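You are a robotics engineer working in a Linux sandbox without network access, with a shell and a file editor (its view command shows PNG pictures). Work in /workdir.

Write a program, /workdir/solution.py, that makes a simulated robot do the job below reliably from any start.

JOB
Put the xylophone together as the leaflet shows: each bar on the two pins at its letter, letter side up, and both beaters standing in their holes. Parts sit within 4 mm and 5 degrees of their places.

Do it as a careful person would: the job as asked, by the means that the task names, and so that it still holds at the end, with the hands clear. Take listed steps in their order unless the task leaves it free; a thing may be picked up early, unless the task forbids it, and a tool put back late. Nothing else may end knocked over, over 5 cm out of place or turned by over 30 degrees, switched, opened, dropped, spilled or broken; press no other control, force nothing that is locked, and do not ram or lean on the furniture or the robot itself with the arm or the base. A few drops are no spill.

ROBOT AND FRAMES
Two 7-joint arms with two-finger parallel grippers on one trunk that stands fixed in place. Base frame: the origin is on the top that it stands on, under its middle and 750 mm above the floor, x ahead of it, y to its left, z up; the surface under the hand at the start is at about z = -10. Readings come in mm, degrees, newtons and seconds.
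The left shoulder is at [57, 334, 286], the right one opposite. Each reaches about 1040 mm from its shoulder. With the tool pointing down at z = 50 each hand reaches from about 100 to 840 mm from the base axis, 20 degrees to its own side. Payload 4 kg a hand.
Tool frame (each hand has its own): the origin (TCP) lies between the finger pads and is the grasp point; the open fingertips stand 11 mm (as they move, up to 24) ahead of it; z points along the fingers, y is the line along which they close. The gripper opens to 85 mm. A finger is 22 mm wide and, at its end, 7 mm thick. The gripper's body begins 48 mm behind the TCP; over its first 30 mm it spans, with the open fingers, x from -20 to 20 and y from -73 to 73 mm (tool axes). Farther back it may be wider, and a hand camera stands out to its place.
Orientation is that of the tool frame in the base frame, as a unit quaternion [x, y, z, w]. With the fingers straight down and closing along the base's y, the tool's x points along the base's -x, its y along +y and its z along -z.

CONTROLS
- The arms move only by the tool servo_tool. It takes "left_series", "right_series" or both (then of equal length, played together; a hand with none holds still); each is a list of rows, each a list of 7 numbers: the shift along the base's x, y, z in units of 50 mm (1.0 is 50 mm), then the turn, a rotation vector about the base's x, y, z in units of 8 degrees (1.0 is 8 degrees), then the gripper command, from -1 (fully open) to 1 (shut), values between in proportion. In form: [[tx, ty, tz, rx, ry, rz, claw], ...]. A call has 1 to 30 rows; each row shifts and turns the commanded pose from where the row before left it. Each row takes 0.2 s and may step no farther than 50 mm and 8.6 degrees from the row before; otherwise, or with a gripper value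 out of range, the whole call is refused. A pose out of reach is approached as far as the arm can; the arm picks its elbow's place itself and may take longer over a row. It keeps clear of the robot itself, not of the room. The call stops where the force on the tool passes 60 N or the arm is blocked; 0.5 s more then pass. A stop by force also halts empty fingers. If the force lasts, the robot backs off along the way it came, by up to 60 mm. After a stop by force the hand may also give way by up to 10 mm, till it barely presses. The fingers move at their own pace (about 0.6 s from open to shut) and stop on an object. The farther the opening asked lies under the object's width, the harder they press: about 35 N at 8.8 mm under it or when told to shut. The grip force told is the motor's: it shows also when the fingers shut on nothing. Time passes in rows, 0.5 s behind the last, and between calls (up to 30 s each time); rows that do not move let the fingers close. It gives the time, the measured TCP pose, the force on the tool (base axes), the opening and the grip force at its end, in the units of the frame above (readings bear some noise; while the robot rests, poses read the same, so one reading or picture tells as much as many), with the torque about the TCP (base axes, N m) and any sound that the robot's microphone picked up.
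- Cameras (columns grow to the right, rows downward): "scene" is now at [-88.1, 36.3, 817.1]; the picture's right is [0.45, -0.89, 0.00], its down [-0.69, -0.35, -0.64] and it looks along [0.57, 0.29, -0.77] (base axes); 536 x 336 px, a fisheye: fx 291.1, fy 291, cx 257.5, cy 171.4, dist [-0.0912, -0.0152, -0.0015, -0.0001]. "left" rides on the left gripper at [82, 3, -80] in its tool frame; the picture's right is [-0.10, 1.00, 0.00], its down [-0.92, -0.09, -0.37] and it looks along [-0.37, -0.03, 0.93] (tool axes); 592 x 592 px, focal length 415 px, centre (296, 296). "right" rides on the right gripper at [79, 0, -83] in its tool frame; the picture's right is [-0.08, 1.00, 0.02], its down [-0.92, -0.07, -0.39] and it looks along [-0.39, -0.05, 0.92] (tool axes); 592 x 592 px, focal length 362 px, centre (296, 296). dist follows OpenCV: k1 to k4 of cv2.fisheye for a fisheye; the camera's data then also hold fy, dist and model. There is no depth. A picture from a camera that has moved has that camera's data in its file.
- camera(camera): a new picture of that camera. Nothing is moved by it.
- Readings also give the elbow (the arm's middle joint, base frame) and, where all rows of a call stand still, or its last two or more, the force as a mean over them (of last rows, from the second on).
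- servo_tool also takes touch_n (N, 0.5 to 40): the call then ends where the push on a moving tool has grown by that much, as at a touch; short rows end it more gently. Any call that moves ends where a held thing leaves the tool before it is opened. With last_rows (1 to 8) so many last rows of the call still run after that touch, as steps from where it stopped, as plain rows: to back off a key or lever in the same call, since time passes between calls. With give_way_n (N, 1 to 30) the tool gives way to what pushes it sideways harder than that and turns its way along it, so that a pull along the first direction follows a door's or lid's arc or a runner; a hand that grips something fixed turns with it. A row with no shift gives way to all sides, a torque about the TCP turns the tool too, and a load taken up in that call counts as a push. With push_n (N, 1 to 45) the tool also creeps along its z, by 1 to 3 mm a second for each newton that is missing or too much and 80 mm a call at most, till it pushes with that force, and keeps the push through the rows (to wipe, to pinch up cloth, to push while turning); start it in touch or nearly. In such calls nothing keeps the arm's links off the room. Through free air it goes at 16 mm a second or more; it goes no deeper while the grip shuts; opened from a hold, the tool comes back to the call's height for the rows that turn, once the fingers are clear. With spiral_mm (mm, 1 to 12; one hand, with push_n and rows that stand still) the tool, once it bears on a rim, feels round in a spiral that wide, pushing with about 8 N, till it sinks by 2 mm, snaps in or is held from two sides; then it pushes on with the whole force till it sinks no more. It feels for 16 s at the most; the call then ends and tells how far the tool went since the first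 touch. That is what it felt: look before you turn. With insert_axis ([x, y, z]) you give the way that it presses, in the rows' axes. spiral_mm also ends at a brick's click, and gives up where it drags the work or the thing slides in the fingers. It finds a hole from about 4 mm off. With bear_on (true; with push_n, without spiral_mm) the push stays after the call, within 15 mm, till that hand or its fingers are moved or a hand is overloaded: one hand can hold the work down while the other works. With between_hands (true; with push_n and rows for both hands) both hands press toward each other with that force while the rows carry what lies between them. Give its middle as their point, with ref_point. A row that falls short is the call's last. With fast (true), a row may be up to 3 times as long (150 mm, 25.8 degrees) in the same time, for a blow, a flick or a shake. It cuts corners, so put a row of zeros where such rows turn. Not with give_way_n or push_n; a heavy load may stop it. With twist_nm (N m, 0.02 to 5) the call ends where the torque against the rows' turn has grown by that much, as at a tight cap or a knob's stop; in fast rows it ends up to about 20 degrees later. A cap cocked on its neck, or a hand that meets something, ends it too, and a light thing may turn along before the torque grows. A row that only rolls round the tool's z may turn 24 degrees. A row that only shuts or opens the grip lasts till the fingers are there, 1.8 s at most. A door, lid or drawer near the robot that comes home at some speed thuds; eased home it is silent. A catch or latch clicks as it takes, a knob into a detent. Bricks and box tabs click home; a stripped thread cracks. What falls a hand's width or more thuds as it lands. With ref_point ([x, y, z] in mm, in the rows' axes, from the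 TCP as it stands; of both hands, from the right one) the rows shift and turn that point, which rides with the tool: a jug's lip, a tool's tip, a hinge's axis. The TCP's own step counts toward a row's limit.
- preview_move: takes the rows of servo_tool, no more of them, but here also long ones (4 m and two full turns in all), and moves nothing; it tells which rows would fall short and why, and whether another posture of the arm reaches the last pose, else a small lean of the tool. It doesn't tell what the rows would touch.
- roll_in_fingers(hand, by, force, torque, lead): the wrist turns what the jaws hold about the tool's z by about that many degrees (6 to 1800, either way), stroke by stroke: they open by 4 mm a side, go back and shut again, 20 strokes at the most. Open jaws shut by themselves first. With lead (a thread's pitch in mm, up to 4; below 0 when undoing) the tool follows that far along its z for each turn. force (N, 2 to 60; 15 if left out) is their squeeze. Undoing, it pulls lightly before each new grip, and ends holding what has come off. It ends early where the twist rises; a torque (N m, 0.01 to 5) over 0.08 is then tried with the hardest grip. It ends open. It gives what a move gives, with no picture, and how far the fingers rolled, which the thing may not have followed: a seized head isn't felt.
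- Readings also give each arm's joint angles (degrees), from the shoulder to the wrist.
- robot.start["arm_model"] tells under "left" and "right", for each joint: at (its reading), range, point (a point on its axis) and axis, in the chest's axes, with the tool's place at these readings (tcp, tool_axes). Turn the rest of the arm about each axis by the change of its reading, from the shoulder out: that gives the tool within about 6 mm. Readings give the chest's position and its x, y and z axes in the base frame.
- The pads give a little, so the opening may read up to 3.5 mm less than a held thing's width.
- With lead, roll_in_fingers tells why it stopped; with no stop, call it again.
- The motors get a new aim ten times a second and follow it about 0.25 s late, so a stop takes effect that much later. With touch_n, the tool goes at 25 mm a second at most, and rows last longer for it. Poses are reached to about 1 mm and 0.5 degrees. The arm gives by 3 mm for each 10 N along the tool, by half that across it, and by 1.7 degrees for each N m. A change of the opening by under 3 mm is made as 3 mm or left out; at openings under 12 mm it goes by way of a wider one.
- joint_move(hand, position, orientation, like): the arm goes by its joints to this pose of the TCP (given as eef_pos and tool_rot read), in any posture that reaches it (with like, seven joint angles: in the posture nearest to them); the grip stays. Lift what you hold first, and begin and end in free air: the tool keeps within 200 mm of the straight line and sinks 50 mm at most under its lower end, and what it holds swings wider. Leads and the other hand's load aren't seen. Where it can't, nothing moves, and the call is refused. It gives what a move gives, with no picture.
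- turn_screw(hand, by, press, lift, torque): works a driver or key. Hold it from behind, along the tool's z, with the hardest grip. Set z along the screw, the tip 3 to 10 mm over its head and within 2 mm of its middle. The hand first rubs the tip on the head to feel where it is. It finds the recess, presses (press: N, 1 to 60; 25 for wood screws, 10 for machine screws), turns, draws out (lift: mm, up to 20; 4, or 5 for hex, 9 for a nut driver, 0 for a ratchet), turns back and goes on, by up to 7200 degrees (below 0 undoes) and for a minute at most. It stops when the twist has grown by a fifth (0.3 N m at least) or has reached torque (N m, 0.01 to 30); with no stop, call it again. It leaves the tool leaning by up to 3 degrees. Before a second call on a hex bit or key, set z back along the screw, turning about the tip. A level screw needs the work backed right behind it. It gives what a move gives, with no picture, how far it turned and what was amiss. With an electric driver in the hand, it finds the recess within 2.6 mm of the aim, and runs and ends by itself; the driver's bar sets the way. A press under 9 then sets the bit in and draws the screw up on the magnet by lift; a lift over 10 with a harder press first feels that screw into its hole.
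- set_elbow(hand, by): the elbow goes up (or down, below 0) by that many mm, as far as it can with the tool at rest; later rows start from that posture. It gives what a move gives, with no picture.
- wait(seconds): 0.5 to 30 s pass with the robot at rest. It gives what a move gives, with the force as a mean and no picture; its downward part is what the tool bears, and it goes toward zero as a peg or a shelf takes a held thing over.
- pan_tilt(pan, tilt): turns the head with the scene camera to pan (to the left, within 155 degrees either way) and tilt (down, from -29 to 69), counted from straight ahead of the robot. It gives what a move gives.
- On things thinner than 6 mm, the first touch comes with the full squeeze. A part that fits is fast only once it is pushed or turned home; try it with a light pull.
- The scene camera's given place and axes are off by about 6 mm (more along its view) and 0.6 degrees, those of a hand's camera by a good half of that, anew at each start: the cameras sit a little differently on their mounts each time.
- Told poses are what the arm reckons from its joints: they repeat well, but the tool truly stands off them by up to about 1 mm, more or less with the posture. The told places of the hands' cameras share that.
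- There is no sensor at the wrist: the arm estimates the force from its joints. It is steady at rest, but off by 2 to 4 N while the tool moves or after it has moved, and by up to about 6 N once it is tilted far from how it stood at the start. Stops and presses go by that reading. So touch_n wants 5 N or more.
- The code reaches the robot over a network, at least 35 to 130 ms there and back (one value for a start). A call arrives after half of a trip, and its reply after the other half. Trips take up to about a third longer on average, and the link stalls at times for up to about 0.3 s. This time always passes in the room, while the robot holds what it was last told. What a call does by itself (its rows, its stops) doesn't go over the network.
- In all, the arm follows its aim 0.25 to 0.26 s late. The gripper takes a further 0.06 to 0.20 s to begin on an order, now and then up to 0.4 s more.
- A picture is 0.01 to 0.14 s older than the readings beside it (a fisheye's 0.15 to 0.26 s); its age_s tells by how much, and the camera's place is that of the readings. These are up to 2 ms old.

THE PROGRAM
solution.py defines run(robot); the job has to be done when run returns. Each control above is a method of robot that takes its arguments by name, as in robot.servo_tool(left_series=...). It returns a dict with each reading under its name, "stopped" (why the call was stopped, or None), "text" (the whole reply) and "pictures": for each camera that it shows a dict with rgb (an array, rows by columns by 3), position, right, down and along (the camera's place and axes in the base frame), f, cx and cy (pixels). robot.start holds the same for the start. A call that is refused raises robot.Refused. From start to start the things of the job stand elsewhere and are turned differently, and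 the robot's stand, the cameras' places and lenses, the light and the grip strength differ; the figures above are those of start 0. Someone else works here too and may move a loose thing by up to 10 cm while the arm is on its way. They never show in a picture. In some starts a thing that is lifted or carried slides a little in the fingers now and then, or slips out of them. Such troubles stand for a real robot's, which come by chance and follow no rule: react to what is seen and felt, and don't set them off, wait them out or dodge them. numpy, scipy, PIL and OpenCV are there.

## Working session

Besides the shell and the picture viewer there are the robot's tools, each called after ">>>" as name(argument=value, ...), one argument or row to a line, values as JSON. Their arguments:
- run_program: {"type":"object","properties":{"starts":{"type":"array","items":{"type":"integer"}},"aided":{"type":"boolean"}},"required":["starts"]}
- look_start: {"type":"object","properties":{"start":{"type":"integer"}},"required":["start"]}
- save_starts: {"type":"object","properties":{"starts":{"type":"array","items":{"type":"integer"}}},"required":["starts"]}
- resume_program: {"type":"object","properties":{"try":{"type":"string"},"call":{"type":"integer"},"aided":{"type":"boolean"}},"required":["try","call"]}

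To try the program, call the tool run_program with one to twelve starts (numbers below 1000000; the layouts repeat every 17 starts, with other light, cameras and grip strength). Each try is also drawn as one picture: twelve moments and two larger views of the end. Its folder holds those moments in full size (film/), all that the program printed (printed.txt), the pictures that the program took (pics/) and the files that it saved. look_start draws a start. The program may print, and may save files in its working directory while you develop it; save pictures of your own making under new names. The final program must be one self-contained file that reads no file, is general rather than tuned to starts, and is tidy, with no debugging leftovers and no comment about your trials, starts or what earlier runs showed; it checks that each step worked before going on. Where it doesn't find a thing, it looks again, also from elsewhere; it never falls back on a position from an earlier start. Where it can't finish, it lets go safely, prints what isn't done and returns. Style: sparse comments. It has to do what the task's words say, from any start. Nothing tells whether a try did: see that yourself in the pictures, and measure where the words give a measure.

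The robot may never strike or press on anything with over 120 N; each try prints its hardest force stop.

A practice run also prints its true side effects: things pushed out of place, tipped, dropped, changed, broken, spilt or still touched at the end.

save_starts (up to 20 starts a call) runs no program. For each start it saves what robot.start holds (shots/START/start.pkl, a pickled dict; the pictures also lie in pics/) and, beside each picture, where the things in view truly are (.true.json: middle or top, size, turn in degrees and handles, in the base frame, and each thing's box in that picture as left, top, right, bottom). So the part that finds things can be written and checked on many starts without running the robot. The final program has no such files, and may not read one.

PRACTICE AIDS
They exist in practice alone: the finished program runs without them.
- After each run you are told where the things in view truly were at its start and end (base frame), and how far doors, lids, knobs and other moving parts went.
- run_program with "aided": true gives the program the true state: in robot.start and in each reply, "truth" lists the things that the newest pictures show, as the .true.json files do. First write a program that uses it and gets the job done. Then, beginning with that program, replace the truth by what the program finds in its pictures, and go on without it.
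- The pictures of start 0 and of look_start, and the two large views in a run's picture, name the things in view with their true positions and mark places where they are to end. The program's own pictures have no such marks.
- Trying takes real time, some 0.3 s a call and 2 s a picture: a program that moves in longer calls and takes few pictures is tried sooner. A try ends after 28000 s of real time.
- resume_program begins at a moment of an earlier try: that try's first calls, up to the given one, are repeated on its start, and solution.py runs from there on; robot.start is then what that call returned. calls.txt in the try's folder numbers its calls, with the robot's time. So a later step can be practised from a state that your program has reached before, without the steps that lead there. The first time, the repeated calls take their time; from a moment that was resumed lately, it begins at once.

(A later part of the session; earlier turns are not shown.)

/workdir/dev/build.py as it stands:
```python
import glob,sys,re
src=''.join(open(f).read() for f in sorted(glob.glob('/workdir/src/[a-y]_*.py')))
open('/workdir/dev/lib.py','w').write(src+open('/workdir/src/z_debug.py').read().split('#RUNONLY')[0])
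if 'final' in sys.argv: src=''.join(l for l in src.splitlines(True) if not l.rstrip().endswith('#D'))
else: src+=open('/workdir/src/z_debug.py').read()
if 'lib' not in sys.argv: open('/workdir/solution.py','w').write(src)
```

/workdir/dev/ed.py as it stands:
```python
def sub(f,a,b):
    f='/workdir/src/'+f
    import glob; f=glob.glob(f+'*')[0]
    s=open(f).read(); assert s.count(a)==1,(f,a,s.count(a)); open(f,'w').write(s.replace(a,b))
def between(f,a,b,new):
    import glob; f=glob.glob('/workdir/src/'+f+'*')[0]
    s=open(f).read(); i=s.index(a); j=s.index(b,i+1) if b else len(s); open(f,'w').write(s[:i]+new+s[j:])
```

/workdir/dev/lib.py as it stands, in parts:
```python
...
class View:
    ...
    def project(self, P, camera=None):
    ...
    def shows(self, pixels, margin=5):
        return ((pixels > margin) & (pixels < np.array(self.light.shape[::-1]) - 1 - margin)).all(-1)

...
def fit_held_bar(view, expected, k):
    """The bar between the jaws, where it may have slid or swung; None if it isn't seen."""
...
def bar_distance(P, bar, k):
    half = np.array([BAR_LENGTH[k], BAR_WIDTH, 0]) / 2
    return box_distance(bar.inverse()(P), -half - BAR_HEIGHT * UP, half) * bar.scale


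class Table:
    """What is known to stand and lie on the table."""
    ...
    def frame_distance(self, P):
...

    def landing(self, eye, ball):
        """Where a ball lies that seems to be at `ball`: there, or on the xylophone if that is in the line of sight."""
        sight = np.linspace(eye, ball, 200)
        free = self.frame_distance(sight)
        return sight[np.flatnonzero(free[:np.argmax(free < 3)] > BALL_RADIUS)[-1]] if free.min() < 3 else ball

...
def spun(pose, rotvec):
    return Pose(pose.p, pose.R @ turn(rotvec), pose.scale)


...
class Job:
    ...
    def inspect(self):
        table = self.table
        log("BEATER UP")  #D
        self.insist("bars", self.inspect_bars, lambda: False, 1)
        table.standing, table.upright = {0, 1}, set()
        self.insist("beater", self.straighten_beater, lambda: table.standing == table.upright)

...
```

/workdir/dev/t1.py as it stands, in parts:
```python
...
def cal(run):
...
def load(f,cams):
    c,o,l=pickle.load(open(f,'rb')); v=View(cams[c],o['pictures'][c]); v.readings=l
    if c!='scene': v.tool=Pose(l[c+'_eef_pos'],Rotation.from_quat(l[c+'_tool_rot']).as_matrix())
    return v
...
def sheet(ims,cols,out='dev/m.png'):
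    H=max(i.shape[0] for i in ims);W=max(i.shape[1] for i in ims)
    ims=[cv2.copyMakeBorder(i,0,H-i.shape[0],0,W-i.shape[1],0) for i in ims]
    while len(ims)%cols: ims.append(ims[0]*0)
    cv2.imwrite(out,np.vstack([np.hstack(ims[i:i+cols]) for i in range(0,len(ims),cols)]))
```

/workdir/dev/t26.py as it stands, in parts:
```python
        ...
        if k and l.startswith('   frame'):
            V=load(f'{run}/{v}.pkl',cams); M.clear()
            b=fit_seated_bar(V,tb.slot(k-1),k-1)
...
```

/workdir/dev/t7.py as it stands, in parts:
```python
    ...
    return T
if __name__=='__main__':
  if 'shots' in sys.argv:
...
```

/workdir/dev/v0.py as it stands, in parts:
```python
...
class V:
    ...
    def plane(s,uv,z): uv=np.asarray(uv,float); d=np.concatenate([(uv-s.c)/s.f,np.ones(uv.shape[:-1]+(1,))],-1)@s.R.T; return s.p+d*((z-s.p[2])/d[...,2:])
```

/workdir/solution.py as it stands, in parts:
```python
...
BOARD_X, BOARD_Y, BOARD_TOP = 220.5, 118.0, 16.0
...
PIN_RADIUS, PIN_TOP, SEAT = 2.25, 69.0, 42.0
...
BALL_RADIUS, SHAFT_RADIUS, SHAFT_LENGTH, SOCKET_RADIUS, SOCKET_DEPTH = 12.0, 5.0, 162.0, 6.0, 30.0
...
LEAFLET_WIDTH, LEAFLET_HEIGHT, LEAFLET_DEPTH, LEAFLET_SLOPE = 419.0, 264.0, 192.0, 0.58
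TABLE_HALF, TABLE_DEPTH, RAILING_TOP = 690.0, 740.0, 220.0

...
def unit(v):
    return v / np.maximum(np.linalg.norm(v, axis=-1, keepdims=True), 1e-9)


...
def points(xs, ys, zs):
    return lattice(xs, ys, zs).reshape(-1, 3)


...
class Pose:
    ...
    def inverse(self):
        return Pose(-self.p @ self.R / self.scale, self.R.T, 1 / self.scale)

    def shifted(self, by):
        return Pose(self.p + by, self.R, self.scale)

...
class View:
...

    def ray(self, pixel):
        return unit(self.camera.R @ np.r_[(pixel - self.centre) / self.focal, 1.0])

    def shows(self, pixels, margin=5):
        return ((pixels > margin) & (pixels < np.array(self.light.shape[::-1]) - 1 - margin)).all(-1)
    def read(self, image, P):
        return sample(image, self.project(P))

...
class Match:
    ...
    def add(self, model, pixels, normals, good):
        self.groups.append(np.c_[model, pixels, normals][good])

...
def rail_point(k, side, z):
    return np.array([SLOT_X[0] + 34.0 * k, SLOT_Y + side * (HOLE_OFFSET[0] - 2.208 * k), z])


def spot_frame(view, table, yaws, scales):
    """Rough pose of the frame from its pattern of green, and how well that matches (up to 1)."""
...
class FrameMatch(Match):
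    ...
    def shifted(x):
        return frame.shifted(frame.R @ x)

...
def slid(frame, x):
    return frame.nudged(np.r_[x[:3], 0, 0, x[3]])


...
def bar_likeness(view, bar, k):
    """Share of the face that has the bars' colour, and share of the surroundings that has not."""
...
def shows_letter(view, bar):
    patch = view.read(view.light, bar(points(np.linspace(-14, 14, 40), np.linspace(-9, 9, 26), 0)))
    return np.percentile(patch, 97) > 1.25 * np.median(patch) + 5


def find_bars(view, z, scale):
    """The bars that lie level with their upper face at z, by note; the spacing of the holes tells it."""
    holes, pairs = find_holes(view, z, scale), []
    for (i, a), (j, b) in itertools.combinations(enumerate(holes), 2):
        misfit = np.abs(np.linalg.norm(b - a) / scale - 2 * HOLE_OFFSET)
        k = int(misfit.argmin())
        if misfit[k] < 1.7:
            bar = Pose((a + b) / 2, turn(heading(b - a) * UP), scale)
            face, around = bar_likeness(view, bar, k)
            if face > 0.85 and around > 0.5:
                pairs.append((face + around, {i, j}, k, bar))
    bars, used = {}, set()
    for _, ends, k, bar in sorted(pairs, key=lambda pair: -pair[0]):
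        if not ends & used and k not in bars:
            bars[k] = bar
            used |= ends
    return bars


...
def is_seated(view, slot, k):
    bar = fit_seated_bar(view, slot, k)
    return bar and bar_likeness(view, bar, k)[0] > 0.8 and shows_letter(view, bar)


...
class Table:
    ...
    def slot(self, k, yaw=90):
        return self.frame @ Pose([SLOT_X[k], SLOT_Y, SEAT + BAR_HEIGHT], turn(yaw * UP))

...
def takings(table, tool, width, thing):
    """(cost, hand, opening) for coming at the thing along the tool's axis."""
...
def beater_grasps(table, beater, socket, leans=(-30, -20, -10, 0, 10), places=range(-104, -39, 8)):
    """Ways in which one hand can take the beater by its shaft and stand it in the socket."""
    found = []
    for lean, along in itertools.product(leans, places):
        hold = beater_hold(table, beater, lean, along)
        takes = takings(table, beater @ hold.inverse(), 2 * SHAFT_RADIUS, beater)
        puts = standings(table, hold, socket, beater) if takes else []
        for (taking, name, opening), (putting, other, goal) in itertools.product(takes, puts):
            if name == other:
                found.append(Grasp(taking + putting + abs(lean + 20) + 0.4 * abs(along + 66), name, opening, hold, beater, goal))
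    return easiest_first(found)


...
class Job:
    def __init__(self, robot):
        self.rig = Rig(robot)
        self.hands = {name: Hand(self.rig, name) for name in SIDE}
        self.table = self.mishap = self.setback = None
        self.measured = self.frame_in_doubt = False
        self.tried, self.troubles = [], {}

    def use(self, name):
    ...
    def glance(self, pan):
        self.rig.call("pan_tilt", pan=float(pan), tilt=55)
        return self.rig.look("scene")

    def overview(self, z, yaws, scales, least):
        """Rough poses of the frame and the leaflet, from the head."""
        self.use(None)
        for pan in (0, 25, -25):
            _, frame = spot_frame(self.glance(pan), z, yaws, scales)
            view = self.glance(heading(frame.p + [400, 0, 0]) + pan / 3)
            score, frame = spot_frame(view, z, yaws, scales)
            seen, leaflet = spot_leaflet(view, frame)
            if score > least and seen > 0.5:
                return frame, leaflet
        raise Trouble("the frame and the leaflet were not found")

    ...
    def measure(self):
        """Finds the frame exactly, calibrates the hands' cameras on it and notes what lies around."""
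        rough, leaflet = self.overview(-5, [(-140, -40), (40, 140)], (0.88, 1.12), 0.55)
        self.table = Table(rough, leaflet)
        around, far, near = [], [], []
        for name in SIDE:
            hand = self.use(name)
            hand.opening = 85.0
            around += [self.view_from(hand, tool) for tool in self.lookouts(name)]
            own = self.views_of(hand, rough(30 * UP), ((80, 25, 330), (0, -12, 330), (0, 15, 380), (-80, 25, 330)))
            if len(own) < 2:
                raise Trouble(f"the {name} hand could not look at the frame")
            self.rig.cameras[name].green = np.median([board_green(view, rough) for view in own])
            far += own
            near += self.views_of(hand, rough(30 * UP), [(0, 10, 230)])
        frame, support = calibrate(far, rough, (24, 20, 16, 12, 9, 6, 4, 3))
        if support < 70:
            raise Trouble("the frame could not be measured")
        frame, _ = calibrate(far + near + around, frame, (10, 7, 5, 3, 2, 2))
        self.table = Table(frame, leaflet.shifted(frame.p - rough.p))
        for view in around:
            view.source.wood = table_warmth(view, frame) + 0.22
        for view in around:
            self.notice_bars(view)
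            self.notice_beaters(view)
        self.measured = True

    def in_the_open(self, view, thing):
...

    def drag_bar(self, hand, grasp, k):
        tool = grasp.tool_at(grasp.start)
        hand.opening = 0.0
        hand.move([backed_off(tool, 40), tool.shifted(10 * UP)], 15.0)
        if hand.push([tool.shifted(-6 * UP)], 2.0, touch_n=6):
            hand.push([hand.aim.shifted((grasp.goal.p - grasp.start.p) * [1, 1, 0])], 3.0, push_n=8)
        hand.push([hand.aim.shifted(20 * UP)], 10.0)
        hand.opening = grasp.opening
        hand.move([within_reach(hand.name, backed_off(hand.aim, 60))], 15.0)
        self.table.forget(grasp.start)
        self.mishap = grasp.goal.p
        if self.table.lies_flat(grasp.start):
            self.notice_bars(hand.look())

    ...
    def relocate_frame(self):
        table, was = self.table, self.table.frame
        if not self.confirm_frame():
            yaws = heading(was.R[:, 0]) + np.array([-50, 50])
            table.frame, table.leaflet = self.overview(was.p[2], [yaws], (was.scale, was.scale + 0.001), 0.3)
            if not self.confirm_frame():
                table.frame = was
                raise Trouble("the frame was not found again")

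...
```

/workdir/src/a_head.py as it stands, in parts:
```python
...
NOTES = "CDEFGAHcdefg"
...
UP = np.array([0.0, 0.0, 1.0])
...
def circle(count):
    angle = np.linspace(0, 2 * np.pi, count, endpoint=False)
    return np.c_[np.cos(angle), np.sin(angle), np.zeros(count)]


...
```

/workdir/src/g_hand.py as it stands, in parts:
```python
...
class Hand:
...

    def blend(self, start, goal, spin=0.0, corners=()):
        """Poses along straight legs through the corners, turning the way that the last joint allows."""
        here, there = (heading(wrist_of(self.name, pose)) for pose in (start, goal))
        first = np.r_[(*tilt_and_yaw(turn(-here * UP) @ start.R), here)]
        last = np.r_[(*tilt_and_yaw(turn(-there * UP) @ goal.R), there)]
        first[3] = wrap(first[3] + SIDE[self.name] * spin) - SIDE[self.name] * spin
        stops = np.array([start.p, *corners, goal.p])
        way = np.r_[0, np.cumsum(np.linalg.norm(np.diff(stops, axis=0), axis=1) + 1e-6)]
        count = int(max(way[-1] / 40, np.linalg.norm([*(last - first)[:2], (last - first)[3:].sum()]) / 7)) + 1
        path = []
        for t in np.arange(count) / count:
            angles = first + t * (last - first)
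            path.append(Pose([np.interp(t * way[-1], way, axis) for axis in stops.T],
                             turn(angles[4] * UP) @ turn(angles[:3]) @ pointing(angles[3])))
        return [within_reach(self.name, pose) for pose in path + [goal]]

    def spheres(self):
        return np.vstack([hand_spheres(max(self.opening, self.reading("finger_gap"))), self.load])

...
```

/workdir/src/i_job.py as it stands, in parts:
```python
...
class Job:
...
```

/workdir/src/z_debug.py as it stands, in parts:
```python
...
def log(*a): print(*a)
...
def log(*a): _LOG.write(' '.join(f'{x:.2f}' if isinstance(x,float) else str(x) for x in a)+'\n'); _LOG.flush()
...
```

View /workdir/dev/m.png

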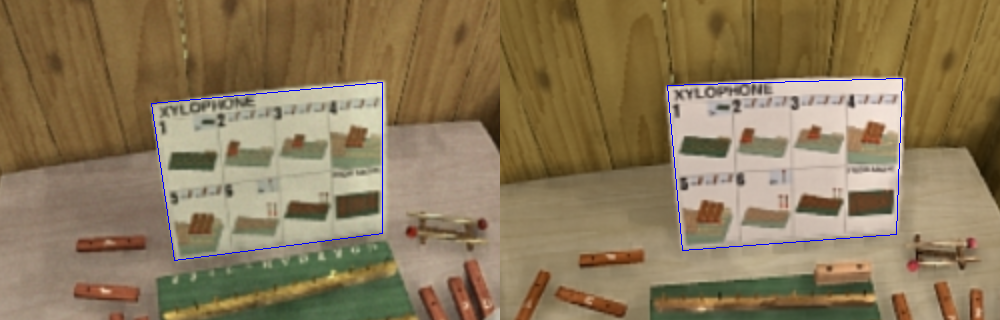

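```bash
cd /workdir && python3 - <<'E'
import sys; sys.path.insert(0,'dev')
from ed import *
sub('b_','''    def ray(self, pixel):
        return unit(self.camera.R @ np.r_[(pixel - self.centre) / self.focal, 1.0])

''','')
sub('i_','def drag_bar(self, hand, grasp, k):','def drag_bar(self, hand, grasp, _):')
s=open('src/g_hand.py').read()
a=s.index('    def blend'); b=s.index('    def spheres')
import re
s=s[:a]+re.sub(r'\blast\b(?! joint)','after',re.sub(r'\bfirst\b','before',s[a:b]))+s[b:]
open('src/g_hand.py','w').write(s)
sub('i_','def overview(self, z, yaws, scales, least):','def overview(self, yaws, scales, least):')
sub('i_','spot_frame(self.glance(pan), z, yaws, scales)','spot_frame(self.glance(pan), TABLE_ABOUT, yaws, scales)')
sub('i_','spot_frame(view, z, yaws, scales)','spot_frame(view, TABLE_ABOUT, yaws, scales)')
sub('i_','                return frame, leaflet\n','                return frame.shifted(self.head_error), leaflet.shifted(self.head_error)\n')
sub('i_','self.overview(-5, ','self.overview(')
sub('i_','self.overview(was.p[2], ','self.overview(')
sub('i_','        self.tried, self.troubles = [], {}\n','        self.tried, self.troubles, self.head_error = [], {}, np.zeros(3)\n')
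sub('i_','        self.measured = True\n','        self.measured, self.head_error = True, frame.p - rough.p\n')
sub('a_','TABLE_HALF, TABLE_DEPTH, RAILING_TOP = 690.0, 740.0, 220.0','TABLE_ABOUT, TABLE_HALF, TABLE_DEPTH, RAILING_TOP = -5.0, 690.0, 740.0, 220.0')
import glob
for f in glob.glob('src/*.py'):
    s=open(f).read(); open(f,'w').write(s.replace('TABLE_ABOUT','ROUGH_TABLE_Z'))
E
grep -n "def blend" -A17 src/g_hand.py; grep -n "ray(\|drag_bar" src/*.py; python3 dev/build.py final; awk 'length>132{print FILENAME":"NR": "$0}' solution.py; cat src/z_debug.py
```

```text
106:    def blend(self, start, goal, spin=0.0, corners=()):
107-        """Poses along straight legs through the corners, turning the way that the last joint allows."""
108-        here, there = (heading(wrist_of(self.name, pose)) for pose in (start, goal))
109-        before = np.r_[(*tilt_and_yaw(turn(-here * UP) @ start.R), here)]
110-        after = np.r_[(*tilt_and_yaw(turn(-there * UP) @ goal.R), there)]
111-        before[3] = wrap(before[3] + SIDE[self.name] * spin) - SIDE[self.name] * spin
112-        stops = np.array([start.p, *corners, goal.p])
113-        way = np.r_[0, np.cumsum(np.linalg.norm(np.diff(stops, axis=0), axis=1) + 1e-6)]
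114-        count = int(max(way[-1] / 40, np.linalg.norm([*(after - before)[:2], (after - before)[3:].sum()]) / 7)) + 1
115-        path = []
116-        for t in np.arange(count) / count:
117-            angles = before + t * (after - before)
118-            path.append(Pose([np.interp(t * way[-1], way, axis) for axis in stops.T],
119-                             turn(angles[4] * UP) @ turn(angles[:3]) @ pointing(angles[3])))
120-        return [within_reach(self.name, pose) for pose in path + [goal]]
121-
122-    def spheres(self):
123-        return np.vstack([hand_spheres(max(self.opening, self.reading("finger_gap"))), self.load])
src/a_head.py:22:SOCKETS = np.array([[130.0, 102.5, BLOCK_TOP], [190.0, 102.5, BLOCK_TOP]])
src/a_head.py:24:                -107.4 + np.array([0, 0, -0.2, 0.8, -0.3, -1.7, 0, -2.6, -1.1, -2.5, 0.3, 0.3]),
src/a_head.py:29:LEAFLET_DRAWINGS = np.array([[-0.37, 0.64, 0], [0.11, 0.23, 0], [0.355, 0.225, 0]])
src/a_head.py:35:UP = np.array([0.0, 0.0, 1.0])
src/a_head.py:101:    beyond = np.maximum(np.array(low) - P, P - np.array(high))
src/a_head.py:109:        self.p, self.R, self.scale = np.array(p, float), R, scale
src/a_head.py:112:        return self.scale * np.asarray(P, float) @ self.R.T + self.p
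src/a_head.py:136:    weight, prior = 1 / (1 + (r / spread) ** 2), (2 / np.asarray(sigma, float)) ** 2
src/b_view.py:4:    flat = np.asarray(pixels, np.float32).reshape(-1, 2)
src/b_view.py:29:        self.focal = np.array([data["f"], data.get("fy", data["f"])])
src/b_view.py:30:        self.centre = np.array([data["cx"], data["cy"]]) - 0.5
src/b_view.py:71:        return ((pixels > margin) & (pixels < np.array(self.light.shape[::-1]) - 1 - margin)).all(-1)
src/b_view.py:114:    start, end = np.array(start, float), np.array(end, float)
src/c_frame.py:4:    return np.array([SLOT_X[0] + 34.0 * k, SLOT_Y + side * (HOLE_OFFSET[0] - 2.208 * k), z])
src/c_frame.py:58:                out = np.array([0, flank, 0])
src/d_bars.py:9:    half = np.array([BAR_LENGTH[k], BAR_WIDTH, BAR_HEIGHT]) / 2 + margin
src/d_bars.py:89:    half = np.array([BAR_LENGTH[k], BAR_WIDTH, BAR_HEIGHT]) / 2
src/d_bars.py:118:    x = np.array(x, float)
src/d_bars.py:134:    hole = np.array([HOLE_OFFSET[k], 0, 0])
src/f_room.py:4:    return np.array([60.0, 330.0 * SIDE[name], 286.0])
src/f_room.py:32:    return np.array([-side * heading(wrist), lift, 0, elbow, side * twist, bend, side * spin]) if abs(bend) < 112 else None
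src/f_room.py:40:    excess = np.array([abs(joints[6]) - 120, joints[3] - 138, 35 - joints[3], abs(joints[4]) - 30,
src/f_room.py:56:    quarter = np.array([[7.5, half + 3.5, 20.5, 3.5], [4, half + 6.5, 8, 6], [5, half + 7, -8, 7],
src/f_room.py:70:    half = np.array([BAR_LENGTH[k], BAR_WIDTH, 0]) / 2
src/f_room.py:149:        P = np.array([tool(spheres[:, :3]) for tool in tools])
src/g_hand.py:34:        return np.array(self.rig.readings[f"{self.name}_{what}"])
src/g_hand.py:112:        stops = np.array([start.p, *corners, goal.p])
src/i_job.py:197:        for ways, act in plans + [(draggings, self.drag_bar)]:
src/i_job.py:211:            place = np.array([*place[:2], table.frame.p[2]])
src/i_job.py:293:    def drag_bar(self, hand, grasp, _):
src/i_job.py:333:            if (np.abs(error) < tolerance * np.array([1, 1, 3])).all():
src/i_job.py:509:            yaws = heading(was.R[:, 0]) + np.array([-50, 50])
solution.py:716:             ball = np.average(plane, (0, 1), np.dstack([(np.linalg.norm(plane - ball, axis=2) < 17) & (redness > level)] * 3) + 1e-12)
solution.py:758:     with_tip = first(fit_beater([view], slipped(*slip), [5, 0.7, 5, 0.01, 5, 0.7], (16, 10, 6, 4, 3), (18, 20, 8)) for slip in slips)
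solution.py:892:         rails = [np.vstack([rail_point(k, side, 0) + points(0, [-11, 11], [BOARD_TOP, SEAT]) for k in (-0.8, 11.8)]) for side in (1, -1)]
solution.py:1256:         presses += [(cost + lean + 10 * (yaw % 180 > 0), name, hold) for cost, name, _ in takings(table, bar @ hold.inverse(), 0, bar)]
solution.py:1311:         for (taking, name, opening), then in itertools.product(takings(table, beater @ hold.inverse(), 2 * SHAFT_RADIUS, beater), onward[:6]):
solution.py:1853:                 seen |= {k for k in table.seated if bar_likeness(view, table.slot(k), k)[0] > 0.8 and shows_letter(view, table.slot(k))}

np.set_printoptions(precision=2,suppress=True,linewidth=200)
def log(*a): print(*a)
SKIP_BARS=False
#RUNONLY
import pickle, time, traceback
_LOG=open('log.txt','w'); _N=[0]
def log(*a): _LOG.write(' '.join(f'{x:.2f}' if isinstance(x,float) else str(x) for x in a)+'\n'); _LOG.flush()
def keep(rig,name,data):
    pickle.dump((name,{'pictures':{name:data}},{k:v for k,v in rig.readings.items() if k!='pictures'}),open(f'v{_N[0]:03d}.pkl','wb'))
    log(f'  [v{_N[0]:03d} {name} t={rig.readings["time"]:.0f}]'); _N[0]+=1
def note2(table,k,place): pickle.dump((k,place,table.woodwork()),open(f'stray{_N[0]:03d}.pk','wb'))
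def note(**k): pickle.dump(k,open('cal.pk','wb'))
_run=run
def run(robot):
    try: _run(robot)
    except Exception: log(traceback.format_exc()); raise
    import resource; log('cpu',time.process_time(),'rss',resource.getrusage(resource.RUSAGE_SELF).ru_maxrss//1024)
    o=robot.camera(camera='scene')
    if 'truth' in o: pickle.dump(o['truth'],open('end.pk','wb'))
DROPS=0
if DROPS:
    _rng=np.random.default_rng(DROPS); _dropped=set(); _take=Job.take_bar
    def take_bar(self,hand,grasp,k,*a):
        _take(self,hand,grasp,k,*a)
        if k in _dropped or k%2!=DROPS%2: return
        _dropped.add(k); g=grasp.tool_at(grasp.goal); d=unit((g.p-hand.aim.p)*[1,1,0])*_rng.uniform(0,90)
        up=hand.aim.shifted(_rng.uniform(45,70)*UP); roll=_rng.uniform(25,50)*_rng.choice([-1,1])
        hand.push([within_reach(hand.name,p) for p in (up,spun(up.shifted(d),[roll,0,0]))],25.)
        hand.jaws(50); hand.push([within_reach(hand.name,up.shifted(d))],25.); hand.jaws(0)
        raise Trouble('TEST DROP')
    Job.take_bar=take_bar

BDROPS=0
if BDROPS:
    _rng2=np.random.default_rng(BDROPS); _bd=set(); _takeb=Job.take_beater
    def take_beater(self,hand,grasp):
        _takeb(self,hand,grasp); k=len(self.table.standing)
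        if k in _bd: return
        _bd.add(k); path=first(hand.routes(self.table,hand.aim,grasp.tool_at(grasp.goal).shifted(72*UP),hand.spin()))
        n=min(int(_rng2.integers(2,7)+int(abs(hand.aim.p[1]))%3),len(path)); hand.push(path[:n],25.); log('   dropping at',hand.aim.p,hand.aim.R[:,2])
        hand.jaws(40); hand.jaws(0)
        raise Trouble('TEST DROP')
    Job.take_beater=take_beater
```

```bash
cd /workdir && python3 - <<'E'
import sys; sys.path.insert(0,'dev')
from ed import *
sub('e_','''            ball = np.average(plane, (0, 1), np.dstack([(np.linalg.norm(plane - ball, axis=2) < 17) & (redness > level)] * 3) + 1e-12)
''','''            spot = (np.linalg.norm(plane - ball, axis=2) < 17) & (redness > level)
            ball = plane[spot].mean(0) if spot.any() else ball
''')
sub('e_','''(18, 20, 8)) for slip in slips)''','''(18, 20, 8))
                     for slip in slips)''')
sub('f_','''        rails = [np.vstack([rail_point(k, side, 0) + points(0, [-11, 11], [BOARD_TOP, SEAT]) for k in (-0.8, 11.8)]) for side in (1, -1)]
''','''        section = points(0, [-11, 11], [BOARD_TOP, SEAT])
        rails = [np.vstack([rail_point(k, side, 0) + section for k in (-0.8, 11.8)]) for side in (1, -1)]
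''')
sub('h_','''        presses += [(cost + lean + 10 * (yaw % 180 > 0), name, hold) for cost, name, _ in takings(table, bar @ hold.inverse(), 0, bar)]
''','''        for cost, name, _ in takings(table, bar @ hold.inverse(), 0, bar):
            presses.append((cost + lean + 10 * (yaw % 180 > 0), name, hold))
''')
sub('h_','''        for (taking, name, opening), then in itertools.product(takings(table, beater @ hold.inverse(), 2 * SHAFT_RADIUS, beater), onward[:6]):
''','''        takes = takings(table, beater @ hold.inverse(), 2 * SHAFT_RADIUS, beater)
        for (taking, name, opening), then in itertools.product(takes, onward[:6]):
''')
sub('i_','''                seen |= {k for k in table.seated if bar_likeness(view, table.slot(k), k)[0] > 0.8 and shows_letter(view, table.slot(k))}
''','''                seen |= {k for k in table.seated if shows_face(view, table.slot(k), k)}
''')
sub('d_','''    return bar and bar_likeness(view, bar, k)[0] > 0.8 and shows_letter(view, bar)
''','''    return bar and shows_face(view, bar, k)
''')
sub('d_','''def find_bars(''','''def shows_face(view, bar, k):
    return bar_likeness(view, bar, k)[0] > 0.8 and shows_letter(view, bar)


def find_bars(''')
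open('src/z_debug.py','a').write('''
FSHIFT=1
if FSHIFT:
    _adv=Job.advance_bar; _fs=set(); _rng3=np.random.default_rng()
    def _jolt(self,key):
        if key not in _fs:
            _fs.add(key); a=_rng3.uniform(0,6.3); r=_rng3.uniform(25,90); y=_rng3.uniform(-10,10)
            self.table.frame=slid(self.table.frame,[r*np.cos(a),r*np.sin(a)*.4,0,y]); log('!! belief shifted',r,a,y)
    def advance_bar(self,k):
        if k in (1,9): _jolt(self,k)
        _adv(self,k)
    Job.advance_bar=advance_bar
''')
E
grep -n "def measure(self)" -A34 src/i_job.py | grep -n "#D"; python3 dev/build.py && python3 -c "import ast;ast.parse(open('solution.py').read())"
```

```text
20:85-        log("calibrated", len(far), frame.p, heading(frame.R[:, 0]), round(frame.scale * 100, 2), support)  #D
24:89-        note(frame=(frame.p, frame.R, frame.scale), cams={n: c.__dict__ for n, c in self.rig.cameras.items()}, leaflet=(self.table.leaflet.p, leaflet.R, leaflet.scale))  #D
```

>>> run_program(
  starts=[72,67,74],
  aided=true,
)

```text
start 72: the program ran to its end; ended at 11002 s after 7603 calls; force stops 0; side effects: none; picture: runs/032_start72/film.png
truly, at the start (base frame, mm): xylophone frame middle [259.0, -175.0, 29.0], turned 89.0 degrees; low c note bar middle [212.0, 263.0, 2.0], turned -92.0 degrees; low d note bar middle [304.0, -563.0, 2.0], turned 105.0 degrees; low e note bar middle [262.0, 199.0, 2.0], turned 87.0 degrees; low f note bar middle [480.0, 290.0, 2.0], turned 68.0 degrees; low g note bar middle [147.0, -681.0, 2.0], turned -23.0 degrees; low a note bar middle [255.0, -439.0, 2.0], turned 92.0 degrees; low h note bar middle [312.0, -612.0, 2.0], turned 99.0 degrees; high c note bar middle [173.0, 139.0, 2.0], turned -73.0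 degrees; high d note bar middle [393.0, 137.0, 2.0], turned 7.0 degrees; high e note bar middle [504.0, 104.0, 2.0], turned 50.0 degrees; high f note bar middle [285.0, 85.0, 2.0], turned -88.0 degrees; high g note bar middle [264.0, -492.0, 2.0], turned 94.0 degrees; beater middle [485.0, -539.0, 4.0], turned 17.0 degrees; beater middle [524.0, -518.0, 14.0], turned 33.0 degrees; leaflet middle [640.0, -187.0, 138.0], turned -87.0 degrees
truly, at the end (base frame, mm): xylophone frame middle [259.0, -175.0, 29.0], turned 89.0 degrees; low c note bar middle [248.0, -359.0, 43.0], turned -91.0 degrees; low d note bar middle [250.0, -282.0, 43.0], turned 100.0 degrees; low e note bar middle [248.0, -292.0, 57.0], turned 89.0 degrees; low f note bar middle [251.0, -217.0, 43.0], turned -82.0 degrees; low g note bar middle [251.0, -184.0, 43.0], turned -81.0 degrees; low a note bar middle [252.0, -149.0, 43.0], turned -79.0 degrees; low h note bar middle [252.0, -132.0, 56.0], turned 77.0 degrees; high c note bar middle [179.0, 132.0, 2.0], turned -67.0 degrees; high d note bar middle [254.0, -72.0, 49.0], turned -133.0 degrees; high e note bar middle [520.0, 112.0, 2.0], turned 53.0 degrees; high f note bar middle [255.0, -25.0, 43.0], turned -91.0 degrees; high g note bar middle [255.0, 9.0, 43.0], turned 89.0 degrees; beater middle [162.0, -44.0, 102.0], turned 7.0 degrees; beater middle [163.0, 13.0, 102.0], turned 156.0 degrees
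Not done: bar D (it was not found).
Not done: bar E (it was not found).
Not done: bar F (it was not found).
Not done: bar G (it was not found).
Not done: bar A (it was not found).
Not done: bar H (it was not found).
Not done: bar c (the right hand fell short of its goal).
Not done: bar d (it was not found).
Not done: bar e (it did not go onto its pins).

start 67: the program ran to its end; ended at 6071 s after 4460 calls; force stops 0; side effects: none; picture: runs/032_start67/film.png
truly, at the start (base frame, mm): xylophone frame middle [291.0, 90.0, 31.0], turned -90.0 degrees; low c note bar middle [397.0, 502.0, 5.0], turned 79.0 degrees; low d note bar middle [213.0, -353.0, 5.0], turned -94.0 degrees; low e note bar middle [303.0, -438.0, 5.0], turned 116.0 degrees; low f note bar middle [329.0, 578.0, 5.0], turned 71.0 degrees; low g note bar middle [210.0, -230.0, 5.0], turned -91.0 degrees; low a note bar middle [307.0, 387.0, 5.0], turned 90.0 degrees; low h note bar middle [611.0, 357.0, 5.0], turned 84.0 degrees; high c note bar middle [208.0, -301.0, 5.0], turned -89.0 degrees; high d note bar middle [175.0, -164.0, 5.0], turned -110.0 degrees; high e note bar middle [195.0, 440.0, 5.0], turned 111.0 degrees; high f note bar middle [427.0, 377.0, 5.0], turned -14.0 degrees; high g note bar middle [232.0, 338.0, 5.0], turned -92.0 degrees; beater middle [374.0, -238.0, 16.0], turned -12.0 degrees; beater middle [416.0, -251.0, 16.0], turned 168.0 degrees; leaflet middle [578.0, -42.0, 136.0], turned -91.0 degrees
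truly, at the end (base frame, mm): xylophone frame middle [294.0, 84.0, 31.0], turned -89.0 degrees; low c note bar middle [299.0, 262.0, 45.0], turned 91.0 degrees; low d note bar middle [300.0, 228.0, 45.0], turned -89.0 degrees; low e note bar middle [305.0, 126.0, 45.0], turned -98.0 degrees; low f note bar middle [301.0, 164.0, 45.0], turned 91.0 degrees; low g note bar middle [302.0, 132.0, 58.0], turned -89.0 degrees; low a note bar middle [302.0, 100.0, 54.0], turned 92.0 degrees; low h note bar middle [304.0, 70.0, 45.0], turned 92.0 degrees; high c note bar middle [304.0, 38.0, 45.0], turned 91.0 degrees; high d note bar middle [304.0, 5.0, 45.0], turned -88.0 degrees; high e note bar middle [306.0, -27.0, 45.0], turned 91.0 degrees; high f note bar middle [307.0, -60.0, 45.0], turned -88.0 degrees; high g note bar middle [307.0, -93.0, 45.0], turned -89.0 degrees; beater middle [396.0, -94.0, 102.0], turned -66.0 degrees; beater middle [395.0, -37.0, 102.0], turned -52.0 degrees
Not done: bar E (it did not go onto its pins).

start 74: the program ran to its end; ended at 995 s after 767 calls; force stops 0; side effects: none; picture: runs/032_start74/film.png
truly, at the start (base frame, mm): xylophone frame middle [305.0, -132.0, 33.0], turned 90.0 degrees; low c note bar middle [186.0, -552.0, 6.0], turned 72.0 degrees; low d note bar middle [247.0, -502.0, 6.0], turned -94.0 degrees; low e note bar middle [268.0, 173.0, 6.0], turned 89.0 degrees; low f note bar middle [256.0, 126.0, 6.0], turned 90.0 degrees; low g note bar middle [227.0, 243.0, 6.0], turned -94.0 degrees; low a note bar middle [226.0, -400.0, 6.0], turned -86.0 degrees; low h note bar middle [329.0, -642.0, 6.0], turned 78.0 degrees; high c note bar middle [273.0, 306.0, 6.0], turned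 -81.0 degrees; high d note bar middle [523.0, 178.0, 6.0], turned 172.0 degrees; high e note bar middle [251.0, -456.0, 6.0], turned 87.0 degrees; high f note bar middle [413.0, 189.0, 6.0], turned -14.0 degrees; high g note bar middle [233.0, 402.0, 6.0], turned -78.0 degrees; beater middle [405.0, -480.0, 18.0], turned -20.0 degrees; beater middle [447.0, -500.0, 18.0], turned 160.0 degrees; leaflet middle [552.0, -158.0, 130.0], turned -91.0 degrees
truly, at the end (base frame, mm): xylophone frame middle [305.0, -132.0, 33.0], turned 90.0 degrees; low c note bar middle [297.0, -321.0, 48.0], turned 90.0 degrees; low d note bar middle [297.0, -286.0, 48.0], turned -90.0 degrees; low e note bar middle [296.0, -252.0, 48.0], turned 90.0 degrees; low f note bar middle [296.0, -217.0, 48.0], turned 90.0 degrees; low g note bar middle [296.0, -183.0, 48.0], turned 90.0 degrees; low a note bar middle [297.0, -149.0, 48.0], turned -89.0 degrees; low h note bar middle [296.0, -115.0, 48.0], turned 90.0 degrees; high c note bar middle [295.0, -79.0, 48.0], turned -90.0 degrees; high d note bar middle [296.0, -46.0, 48.0], turned 91.0 degrees; high e note bar middle [296.0, -12.0, 48.0], turned 90.0 degrees; high f note bar middle [296.0, 23.0, 48.0], turned -90.0 degrees; high g note bar middle [297.0, 58.0, 48.0], turned -90.0 degrees; beater middle [201.0, 0.0, 109.0], turned -36.0 degrees; beater middle [200.0, 60.0, 109.0], turned 125.0 degrees
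```

```bash
cd /workdir && for s in 72 67 74; do echo == $s; grep -A34 -m1 "belief" runs/032_start$s/log.txt | grep -v "^  \[v" | cut -c1-130 | head -14; done; grep -n "def slot_in_view" -A32 src/i_job.py | grep "#D"; cat dev/t1.py; ls runs; du -sh runs; df -h . | tail -1
```

```text
== 72
!! belief shifted 39.19 0.63 8.88
   grasp right cost 19.01 hold [-0.6  -0.   14.58] 10.00 open 36.62 goal [ 262.54 -292.4    49.06] [-0.17 -0.02 -0.98]
   mountings
   sees D(0.4,moved 0.5) g(0.2,moved 0.7)
   bar fit [ 0.61  0.05  0.61 -0.01 -0.02 -0.05] [123  63]
   bar fit [ 0.61  0.05  0.61 -0.01 -0.02 -0.05] [123  63]
   gap -0.12 [ 0.7 -0.8  2.1] [-33.7  37.4   3.8 121.3  11.7  28.2  41.5]
   bar fit [ 0.68  0.51  0.57 -0.01  0.04 -0.08] [116  64]
   bar fit [ 0.68  0.51  0.58 -0.01  0.04 -0.08] [116  63]
   frame -0.44 0.59 -0.01 8
   bar fit [-0.1   0.15  0.02  0.   -0.05  1.6 ] [0 8]
TROUBLE the frame is not where it was
   confirm [ -1.46 -11.36  -0.25] -8.82 180
   elbow [  0.6 -19.1 -32.5 120.8 -15.3  61.5  17.2] [ 14.7 -16.9 -24.  120.9 -10.   60.    9.8]
== 67
!! belief shifted 69.70 0.40 -1.68
   grasp left cost 7.30 hold [ 0.   -0.   13.21] 0.00 open 35.74 goal [314.66 170.37  49.64] [-0. -0. -1.]
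   mountings
   sees D(0.3,moved 1.4)
   bar fit [ 0.5  -0.57  1.27  0.    0.08 -0.01] [119  64]
   bar fit [ 0.49 -0.57  1.26  0.    0.09 -0.02] [119  64]
   gap -0.14 [-2.1 -0.9  1.7] [ 80.3  71.5  11.9  34.6 -11.7  74.8 -69.5]
   bar fit [ 0.31 -0.46  0.98 -0.02  0.02  0.04] [111  64]
   bar fit [ 0.31 -0.46  0.98 -0.02  0.02  0.04] [111  64]
   frame -1.86 -1.97 -0.13 16
   error [  0.24  -0.19 -15.08   0.25   0.18 -14.86]
   bar fit [-0.33  0.45  0.22 -0.01  0.01  0.01] [111  64]
   bar fit [-0.33  0.45  0.22 -0.01  0.    0.01] [111  64]
   frame -2.20 -1.56 -0.18 13
== 74
!! belief shifted 31.08 4.51 5.37
   grasp right cost 17.15 hold [ 0.   -0.   12.36] 0.00 open 37.25 goal [ 323.08 -292.72   54.44] [ 0. -0. -1.]
   mountings
   sees D(0.2,moved 0.3)
   bar fit [0. 0. 0. 0. 0. 0.] [0 0]
   bar fit [0. 0. 0. 0. 0. 0.] [0 0]
TROUBLE it is not between the jaws
   stray [ -4.92 -85.53  12.38  -3.47  -0.03  71.18] 0.89
   elbow [-25.2  20.3  49.2 119.7 -25.3  51.8 -46. ] [-31.9  18.4  39.7 119.6 -21.3  50.1 -51. ]
   stray [-1.89  7.02 11.26 -4.52  0.04 90.67] 0.94
   bar fit [  2.28   8.28   2.68 -13.95   0.46   0.11] [211  18]
   bar fit [ 1.99  0.9  -3.43  0.2  -0.27  0.46] [384 191]
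   bar fit [  2.26   8.2    2.78 -13.34   0.46   0.13] [211  19]
   STRAY (array([ 241.61, -586.27,    5.71]), array([-4.06, -0.23,  0.2 ]))
314-        log("   frame", along, across, turn_between(table.frame.R, frame.R)[2], support)  #D
332-            log("   error", (error @ goal.R).ravel())  #D
import sys,pickle,glob,time,os; sys.path.insert(0,'dev')
import lib
from lib import *
from layouts import things
def cal(run):
    cams={n:Camera(n) for n in ('scene','left','right')}
    if os.path.exists(run+'/cal2.pk'):
        p,R,sc,M=pickle.load(open(run+'/cal2.pk','rb'))
        for n in M: cams[n].mount=M[n]
        return Pose(p,R,sc),cams,None
    d=pickle.load(open(run+'/cal.pk','rb'))
    for n,c in d['cams'].items(): cams[n].__dict__.update(c)
    return Pose(*d['frame']),cams,Pose(*d['leaflet'])
def load(f,cams):
    c,o,l=pickle.load(open(f,'rb')); v=View(cams[c],o['pictures'][c]); v.readings=l
    if c!='scene': v.tool=Pose(l[c+'_eef_pos'],Rotation.from_quat(l[c+'_tool_rot']).as_matrix())
    return v
def overlay(v,matches,poses,box,k):
    x0,y0,x1,y1=[int(a) for a in box]; x0=max(x0,0); y0=max(y0,0)
    im=cv2.resize(v.rgb[y0:y1,x0:x1,::-1].astype(np.uint8),None,fx=k,fy=k,interpolation=cv2.INTER_CUBIC)
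    for m,p in zip(matches,poses):
        for g in m.groups:
            for a,b in zip(g[:,3:5],v.project(p(g[:,:3]))):
                cv2.circle(im,tuple(np.round((a-[x0,y0]+.5)*k-.5).astype(int)),1,(255,0,0),-1); cv2.circle(im,tuple(np.round((b-[x0,y0]+.5)*k-.5).astype(int)),1,(0,255,0),-1)
    return im
def sheet(ims,cols,out='dev/m.png'):
    H=max(i.shape[0] for i in ims);W=max(i.shape[1] for i in ims)
    ims=[cv2.copyMakeBorder(i,0,H-i.shape[0],0,W-i.shape[1],0) for i in ims]
    while len(ims)%cols: ims.append(ims[0]*0)
    cv2.imwrite(out,np.vstack([np.hstack(ims[i:i+cols]) for i in range(0,len(ims),cols)]))
015_start13
016_start1
016_start13
018_start3
019_start10
019_start13
019_start5
020_start5
020_start6
020_start7
021_start5
021_start6
021_start7
022_start12
022_start8
022_start9
023_start14
023_start15
023_start16
024_start51
024_start52
024_start53
025_start54
025_start55
025_start56
026_start56
026_start57
026_start58
027_start59
027_start60
027_start61
028_start62
028_start63
028_start64
029_start62
029_start65
029_start66
030_start103
030_start104
030_start114
032_start67
032_start72
032_start74
12G	runs
/dev/vda        252G   14G   68G  17% /
```

```bash
cd /workdir && cat > dev/t31.py <<'E'
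import sys; sys.path.insert(0,'dev')
from t1 import *
import re
def lineups(run):
    """(k, view file, support) of the line-up views, and of the views after seating"""
    out=[];k=None;v=None
    for l in open(run+'/log.txt'):
        if l.startswith('BAR'): k=NOTES.index(l.split()[1])
        if l.startswith('  [v'): v=l[3:7]
        if l.startswith('   frame '): out.append((k,f'{run}/{v}.pkl',int(l.split()[-1])))
    return out
if __name__=='__main__':
    ims=[]
    for run,ks in (('runs/029_start62',(0,5,11)),('runs/027_start59',(1,7,10)),('runs/029_start65',(3,9))):
        F,c,L=cal(run); U={k:(f,s) for k,f,s in lineups(run)}
        for k in ks:
            v=load(U[k][0],c); im=v.rgb[...,::-1].astype(np.uint8).copy(); im[v.redness<v.source.green]=(0,200,0)
            im=cv2.resize(im,(320,320)); cv2.putText(im,f'{k} {U[k][1]}',(5,310),0,.6,(255,255,0),2); ims.append(im)
    sheet(ims,4)
E
python3 dev/t31.py; grep -n "confirm\|belief" runs/032_start72/log.txt | head -12; grep -n "confirm\|belief" runs/032_start67/log.txt | head -12;  grep -n "confirm\|belief" runs/032_start74/log.txt | head
```

```text
66:!! belief shifted 39.19 0.63 8.88
84:   confirm [ -1.46 -11.36  -0.25] -8.82 180
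145:   confirm [ 0.53 -0.18 -0.38] -0.03 156
182:   confirm [ 0.74 -0.24 -0.39] -0.02 160
214:   confirm [ 0.54 -0.04 -0.33] -0.01 156
244:   confirm [ 1.   -0.13 -0.35] 0.01 159
282:   confirm [ 0.82  0.03 -0.41] -0.02 162
325:   confirm [ 0.85 -0.19 -0.39] -0.01 161
362:   confirm [ 0.67 -0.28 -0.39] -0.01 159
403:   confirm [ 0.64 -0.07 -0.34] -0.02 163
459:   confirm [ 0.7  -0.01 -0.39] -0.04 159
497:   confirm [ 0.78  0.02 -0.39] -0.02 156
124:!! belief shifted 69.70 0.40 -1.68
147:   confirm [-1.63 -7.35  0.  ] 1.69 147
192:   confirm [-0.03  0.1  -0.01] -0.01 148
240:   confirm [ 0.18  0.08 -0.02] -0.03 148
280:   confirm [ 0.21  0.24 -0.03] -0.01 148
317:   confirm [ 0.41  0.25 -0.03] -0.03 148
365:   confirm [ 0.25  0.22 -0.03] -0.04 148
407:   confirm [ 0.1   0.06 -0.02] -0.03 147
446:   confirm [ 0.22  0.34 -0.03] -0.02 148
494:   confirm [ 0.31 -0.26 -0.04] 0.01 147
534:   confirm [ 0.4   0.01 -0.02] -0.00 148
571:   confirm [-0.06  0.36 -0.01] -0.02 148
230:!! belief shifted 31.08 4.51 5.37
271:   confirm [ 7.11 11.21 -0.09] -5.35 230
541:!! belief shifted 80.01 1.65 3.69
561:   confirm [5.95 0.56 0.02] -5.94 27
566:   confirm [-6.67 -1.48  0.04] 2.62 141
```

View /workdir/dev/m.png

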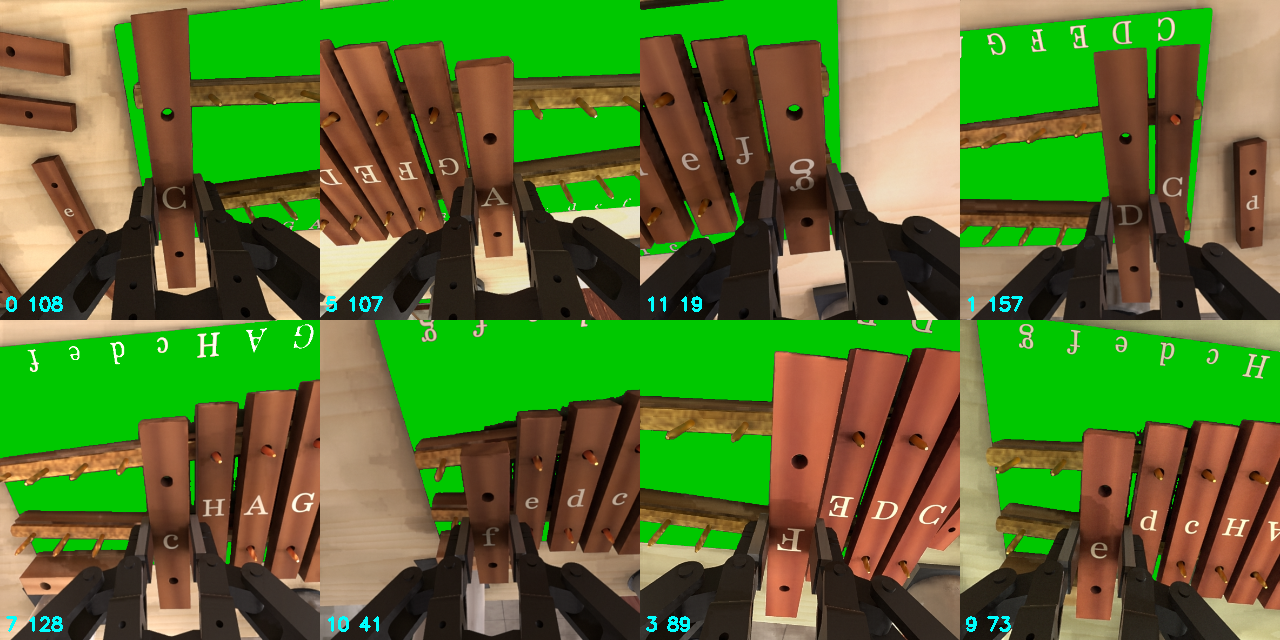

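```bash
cd /workdir && python3 - <<'E'
import sys; sys.path.insert(0,'dev')
from ed import *
sub('f_','''    def landing(self''','''    def unlikeness(self, view, held=None):
        """Share of the board's green, ahead of the fingers, that the view shows or lacks against what is known."""
        ground = view.ground(self.frame.p[2], 5, 70)
        q = view.project(ground)
        ground = ground[view.shows(q) & (q[..., 1] < 1.08 * view.centre[1])]
        heights, sight = np.arange(2, 60, 3), view.camera.p - ground
        P = ground + self.frame.scale * heights[:, None, None] * sight / sight[:, 2:]
        free = np.minimum(self.frame_distance(P), bar_distance(P, *held) if held else np.inf)
        board, above = free[heights < BOARD_TOP].min(0), free[heights > BOARD_TOP + 3].min(0)
        green = view.read(view.redness, ground) < view.source.green
        wrong = np.where(green, (above < -2) | (board > 2), (above > 3) & (board < -2))
        return wrong.sum() / max((green | wrong).sum(), 1)

    def landing(self''')
E
python3 dev/build.py lib; cat > dev/t32.py <<'E'
import sys; sys.path.insert(0,'dev')
from t31 import *
def one(run):
    F,c,L=cal(run); U={}; out=[]; rng=np.random.default_rng(int(run[-2:]))
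    for k,f,s in lineups(run): U.setdefault(k,[]).append(f)
    for k,fs in U.items():
      for f in (fs[-2:]):
        v=load(f,c); tb=Table(F,L); tb.seated=set(range(k))
        up=v.tool([0,0,22])[2]+10-tb.slot(k).p[2]
        e=tb.slot(k).shifted(up*UP); e=e if e.R[:,0]@v.tool.R[:,0]>0 else spun(e,180*UP)
        lib.log=lambda *a:0
        bar=fit_held_bar(v,e,k)
        if bar is None: continue
        t=time.time(); out.append((run,k,f,0,0,0,tb.unlikeness(v,(bar,k)),time.time()-t))
        for i in range(6):
            a=rng.uniform(0,6.3); r=rng.uniform(10,100); y=rng.uniform(-10,10)*(i%2)
            x=[r*np.cos(a),r*np.sin(a)*(i>0),0,y]; tb.frame=slid(F,x)
            out.append((run,k,f,x[0],x[1],y,tb.unlikeness(v,(bar,k)),0))
    return out
from multiprocessing import Pool
R=sum(Pool(4).map(one,[r for r in sorted(glob.glob('runs/02[4-9]_*')) if r!='runs/028_start62']),[])
N=sorted([r for r in R if r[3]==0],key=lambda r:-r[6]); print(len(N),'normal',[(r[2][5:],r[1],round(float(r[6]),3)) for r in N[:6]],np.percentile([r[6] for r in N],[50,90,99]),max(r[7] for r in N))
M=sorted([r for r in R if np.hypot(r[3],r[4])>8],key=lambda r:r[6])
for th in (.03,.04,.05,.06,.08,.1): print(th,'missed along',np.mean([r[6]<th for r in M if r[4]==0]).round(2),'generic',np.mean([r[6]<th for r in M if r[4]!=0]).round(3))
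E
python3 dev/t32.py
```

```text
408 normal [('024_start51/v038.pkl', 2, 0.405), ('024_start51/v039.pkl', 2, 0.405), ('024_start51/v032.pkl', 1, 0.4), ('024_start51/v033.pkl', 1, 0.395), ('027_start59/v147.pkl', 11, 0.388), ('025_start54/v039.pkl', 4, 0.386)] [0.22 0.31 0.39] 0.19581294059753418
0.03 missed along 0.0 generic 0.0
0.04 missed along 0.0 generic 0.0
0.05 missed along 0.01 generic 0.0
0.06 missed along 0.01 generic 0.0
0.08 missed along 0.02 generic 0.001
0.1 missed along 0.04 generic 0.001
```

```bash
cd /workdir && cat > dev/t33.py <<'E'
import sys; sys.path.insert(0,'dev')
from t31 import *
import inspect,textwrap
lib.log=lambda *a:0
src=textwrap.dedent(inspect.getsource(Table.unlikeness)).replace('return wrong.sum()','return ground,wrong,green,wrong.sum()'); exec(src)
ims=[]
for a in sys.argv[1:]:
    f,k=a.split(':'); k=int(k); f='runs/'+f; F,c,L=cal(os.path.dirname(f))
    v=load(f,c); tb=Table(F,L); tb.seated=set(range(k))
    up=v.tool([0,0,22])[2]+10-tb.slot(k).p[2]
    e=tb.slot(k).shifted(up*UP); e=e if e.R[:,0]@v.tool.R[:,0]>0 else spun(e,180*UP)
    bar=fit_held_bar(v,e,k); g,w,gr,u=unlikeness(tb,v,(bar,k))
    im=v.rgb[...,::-1].astype(np.uint8).copy()
    for p,x in zip(v.project(g[w]),gr[w]): cv2.circle(im,tuple(p.astype(int)),3,(255,0,0) if x else (0,0,255),-1)
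    cv2.putText(im,'%.3f'%u,(5,380),0,.8,(255,255,0),2); ims.append(cv2.resize(im[:390],None,fx=.65,fy=.65))
sheet(ims,3)
E
python3 dev/t33.py 024_start51/v038.pkl:2 027_start59/v147.pkl:11 025_start54/v039.pkl:4
```

```text
(no output)
```

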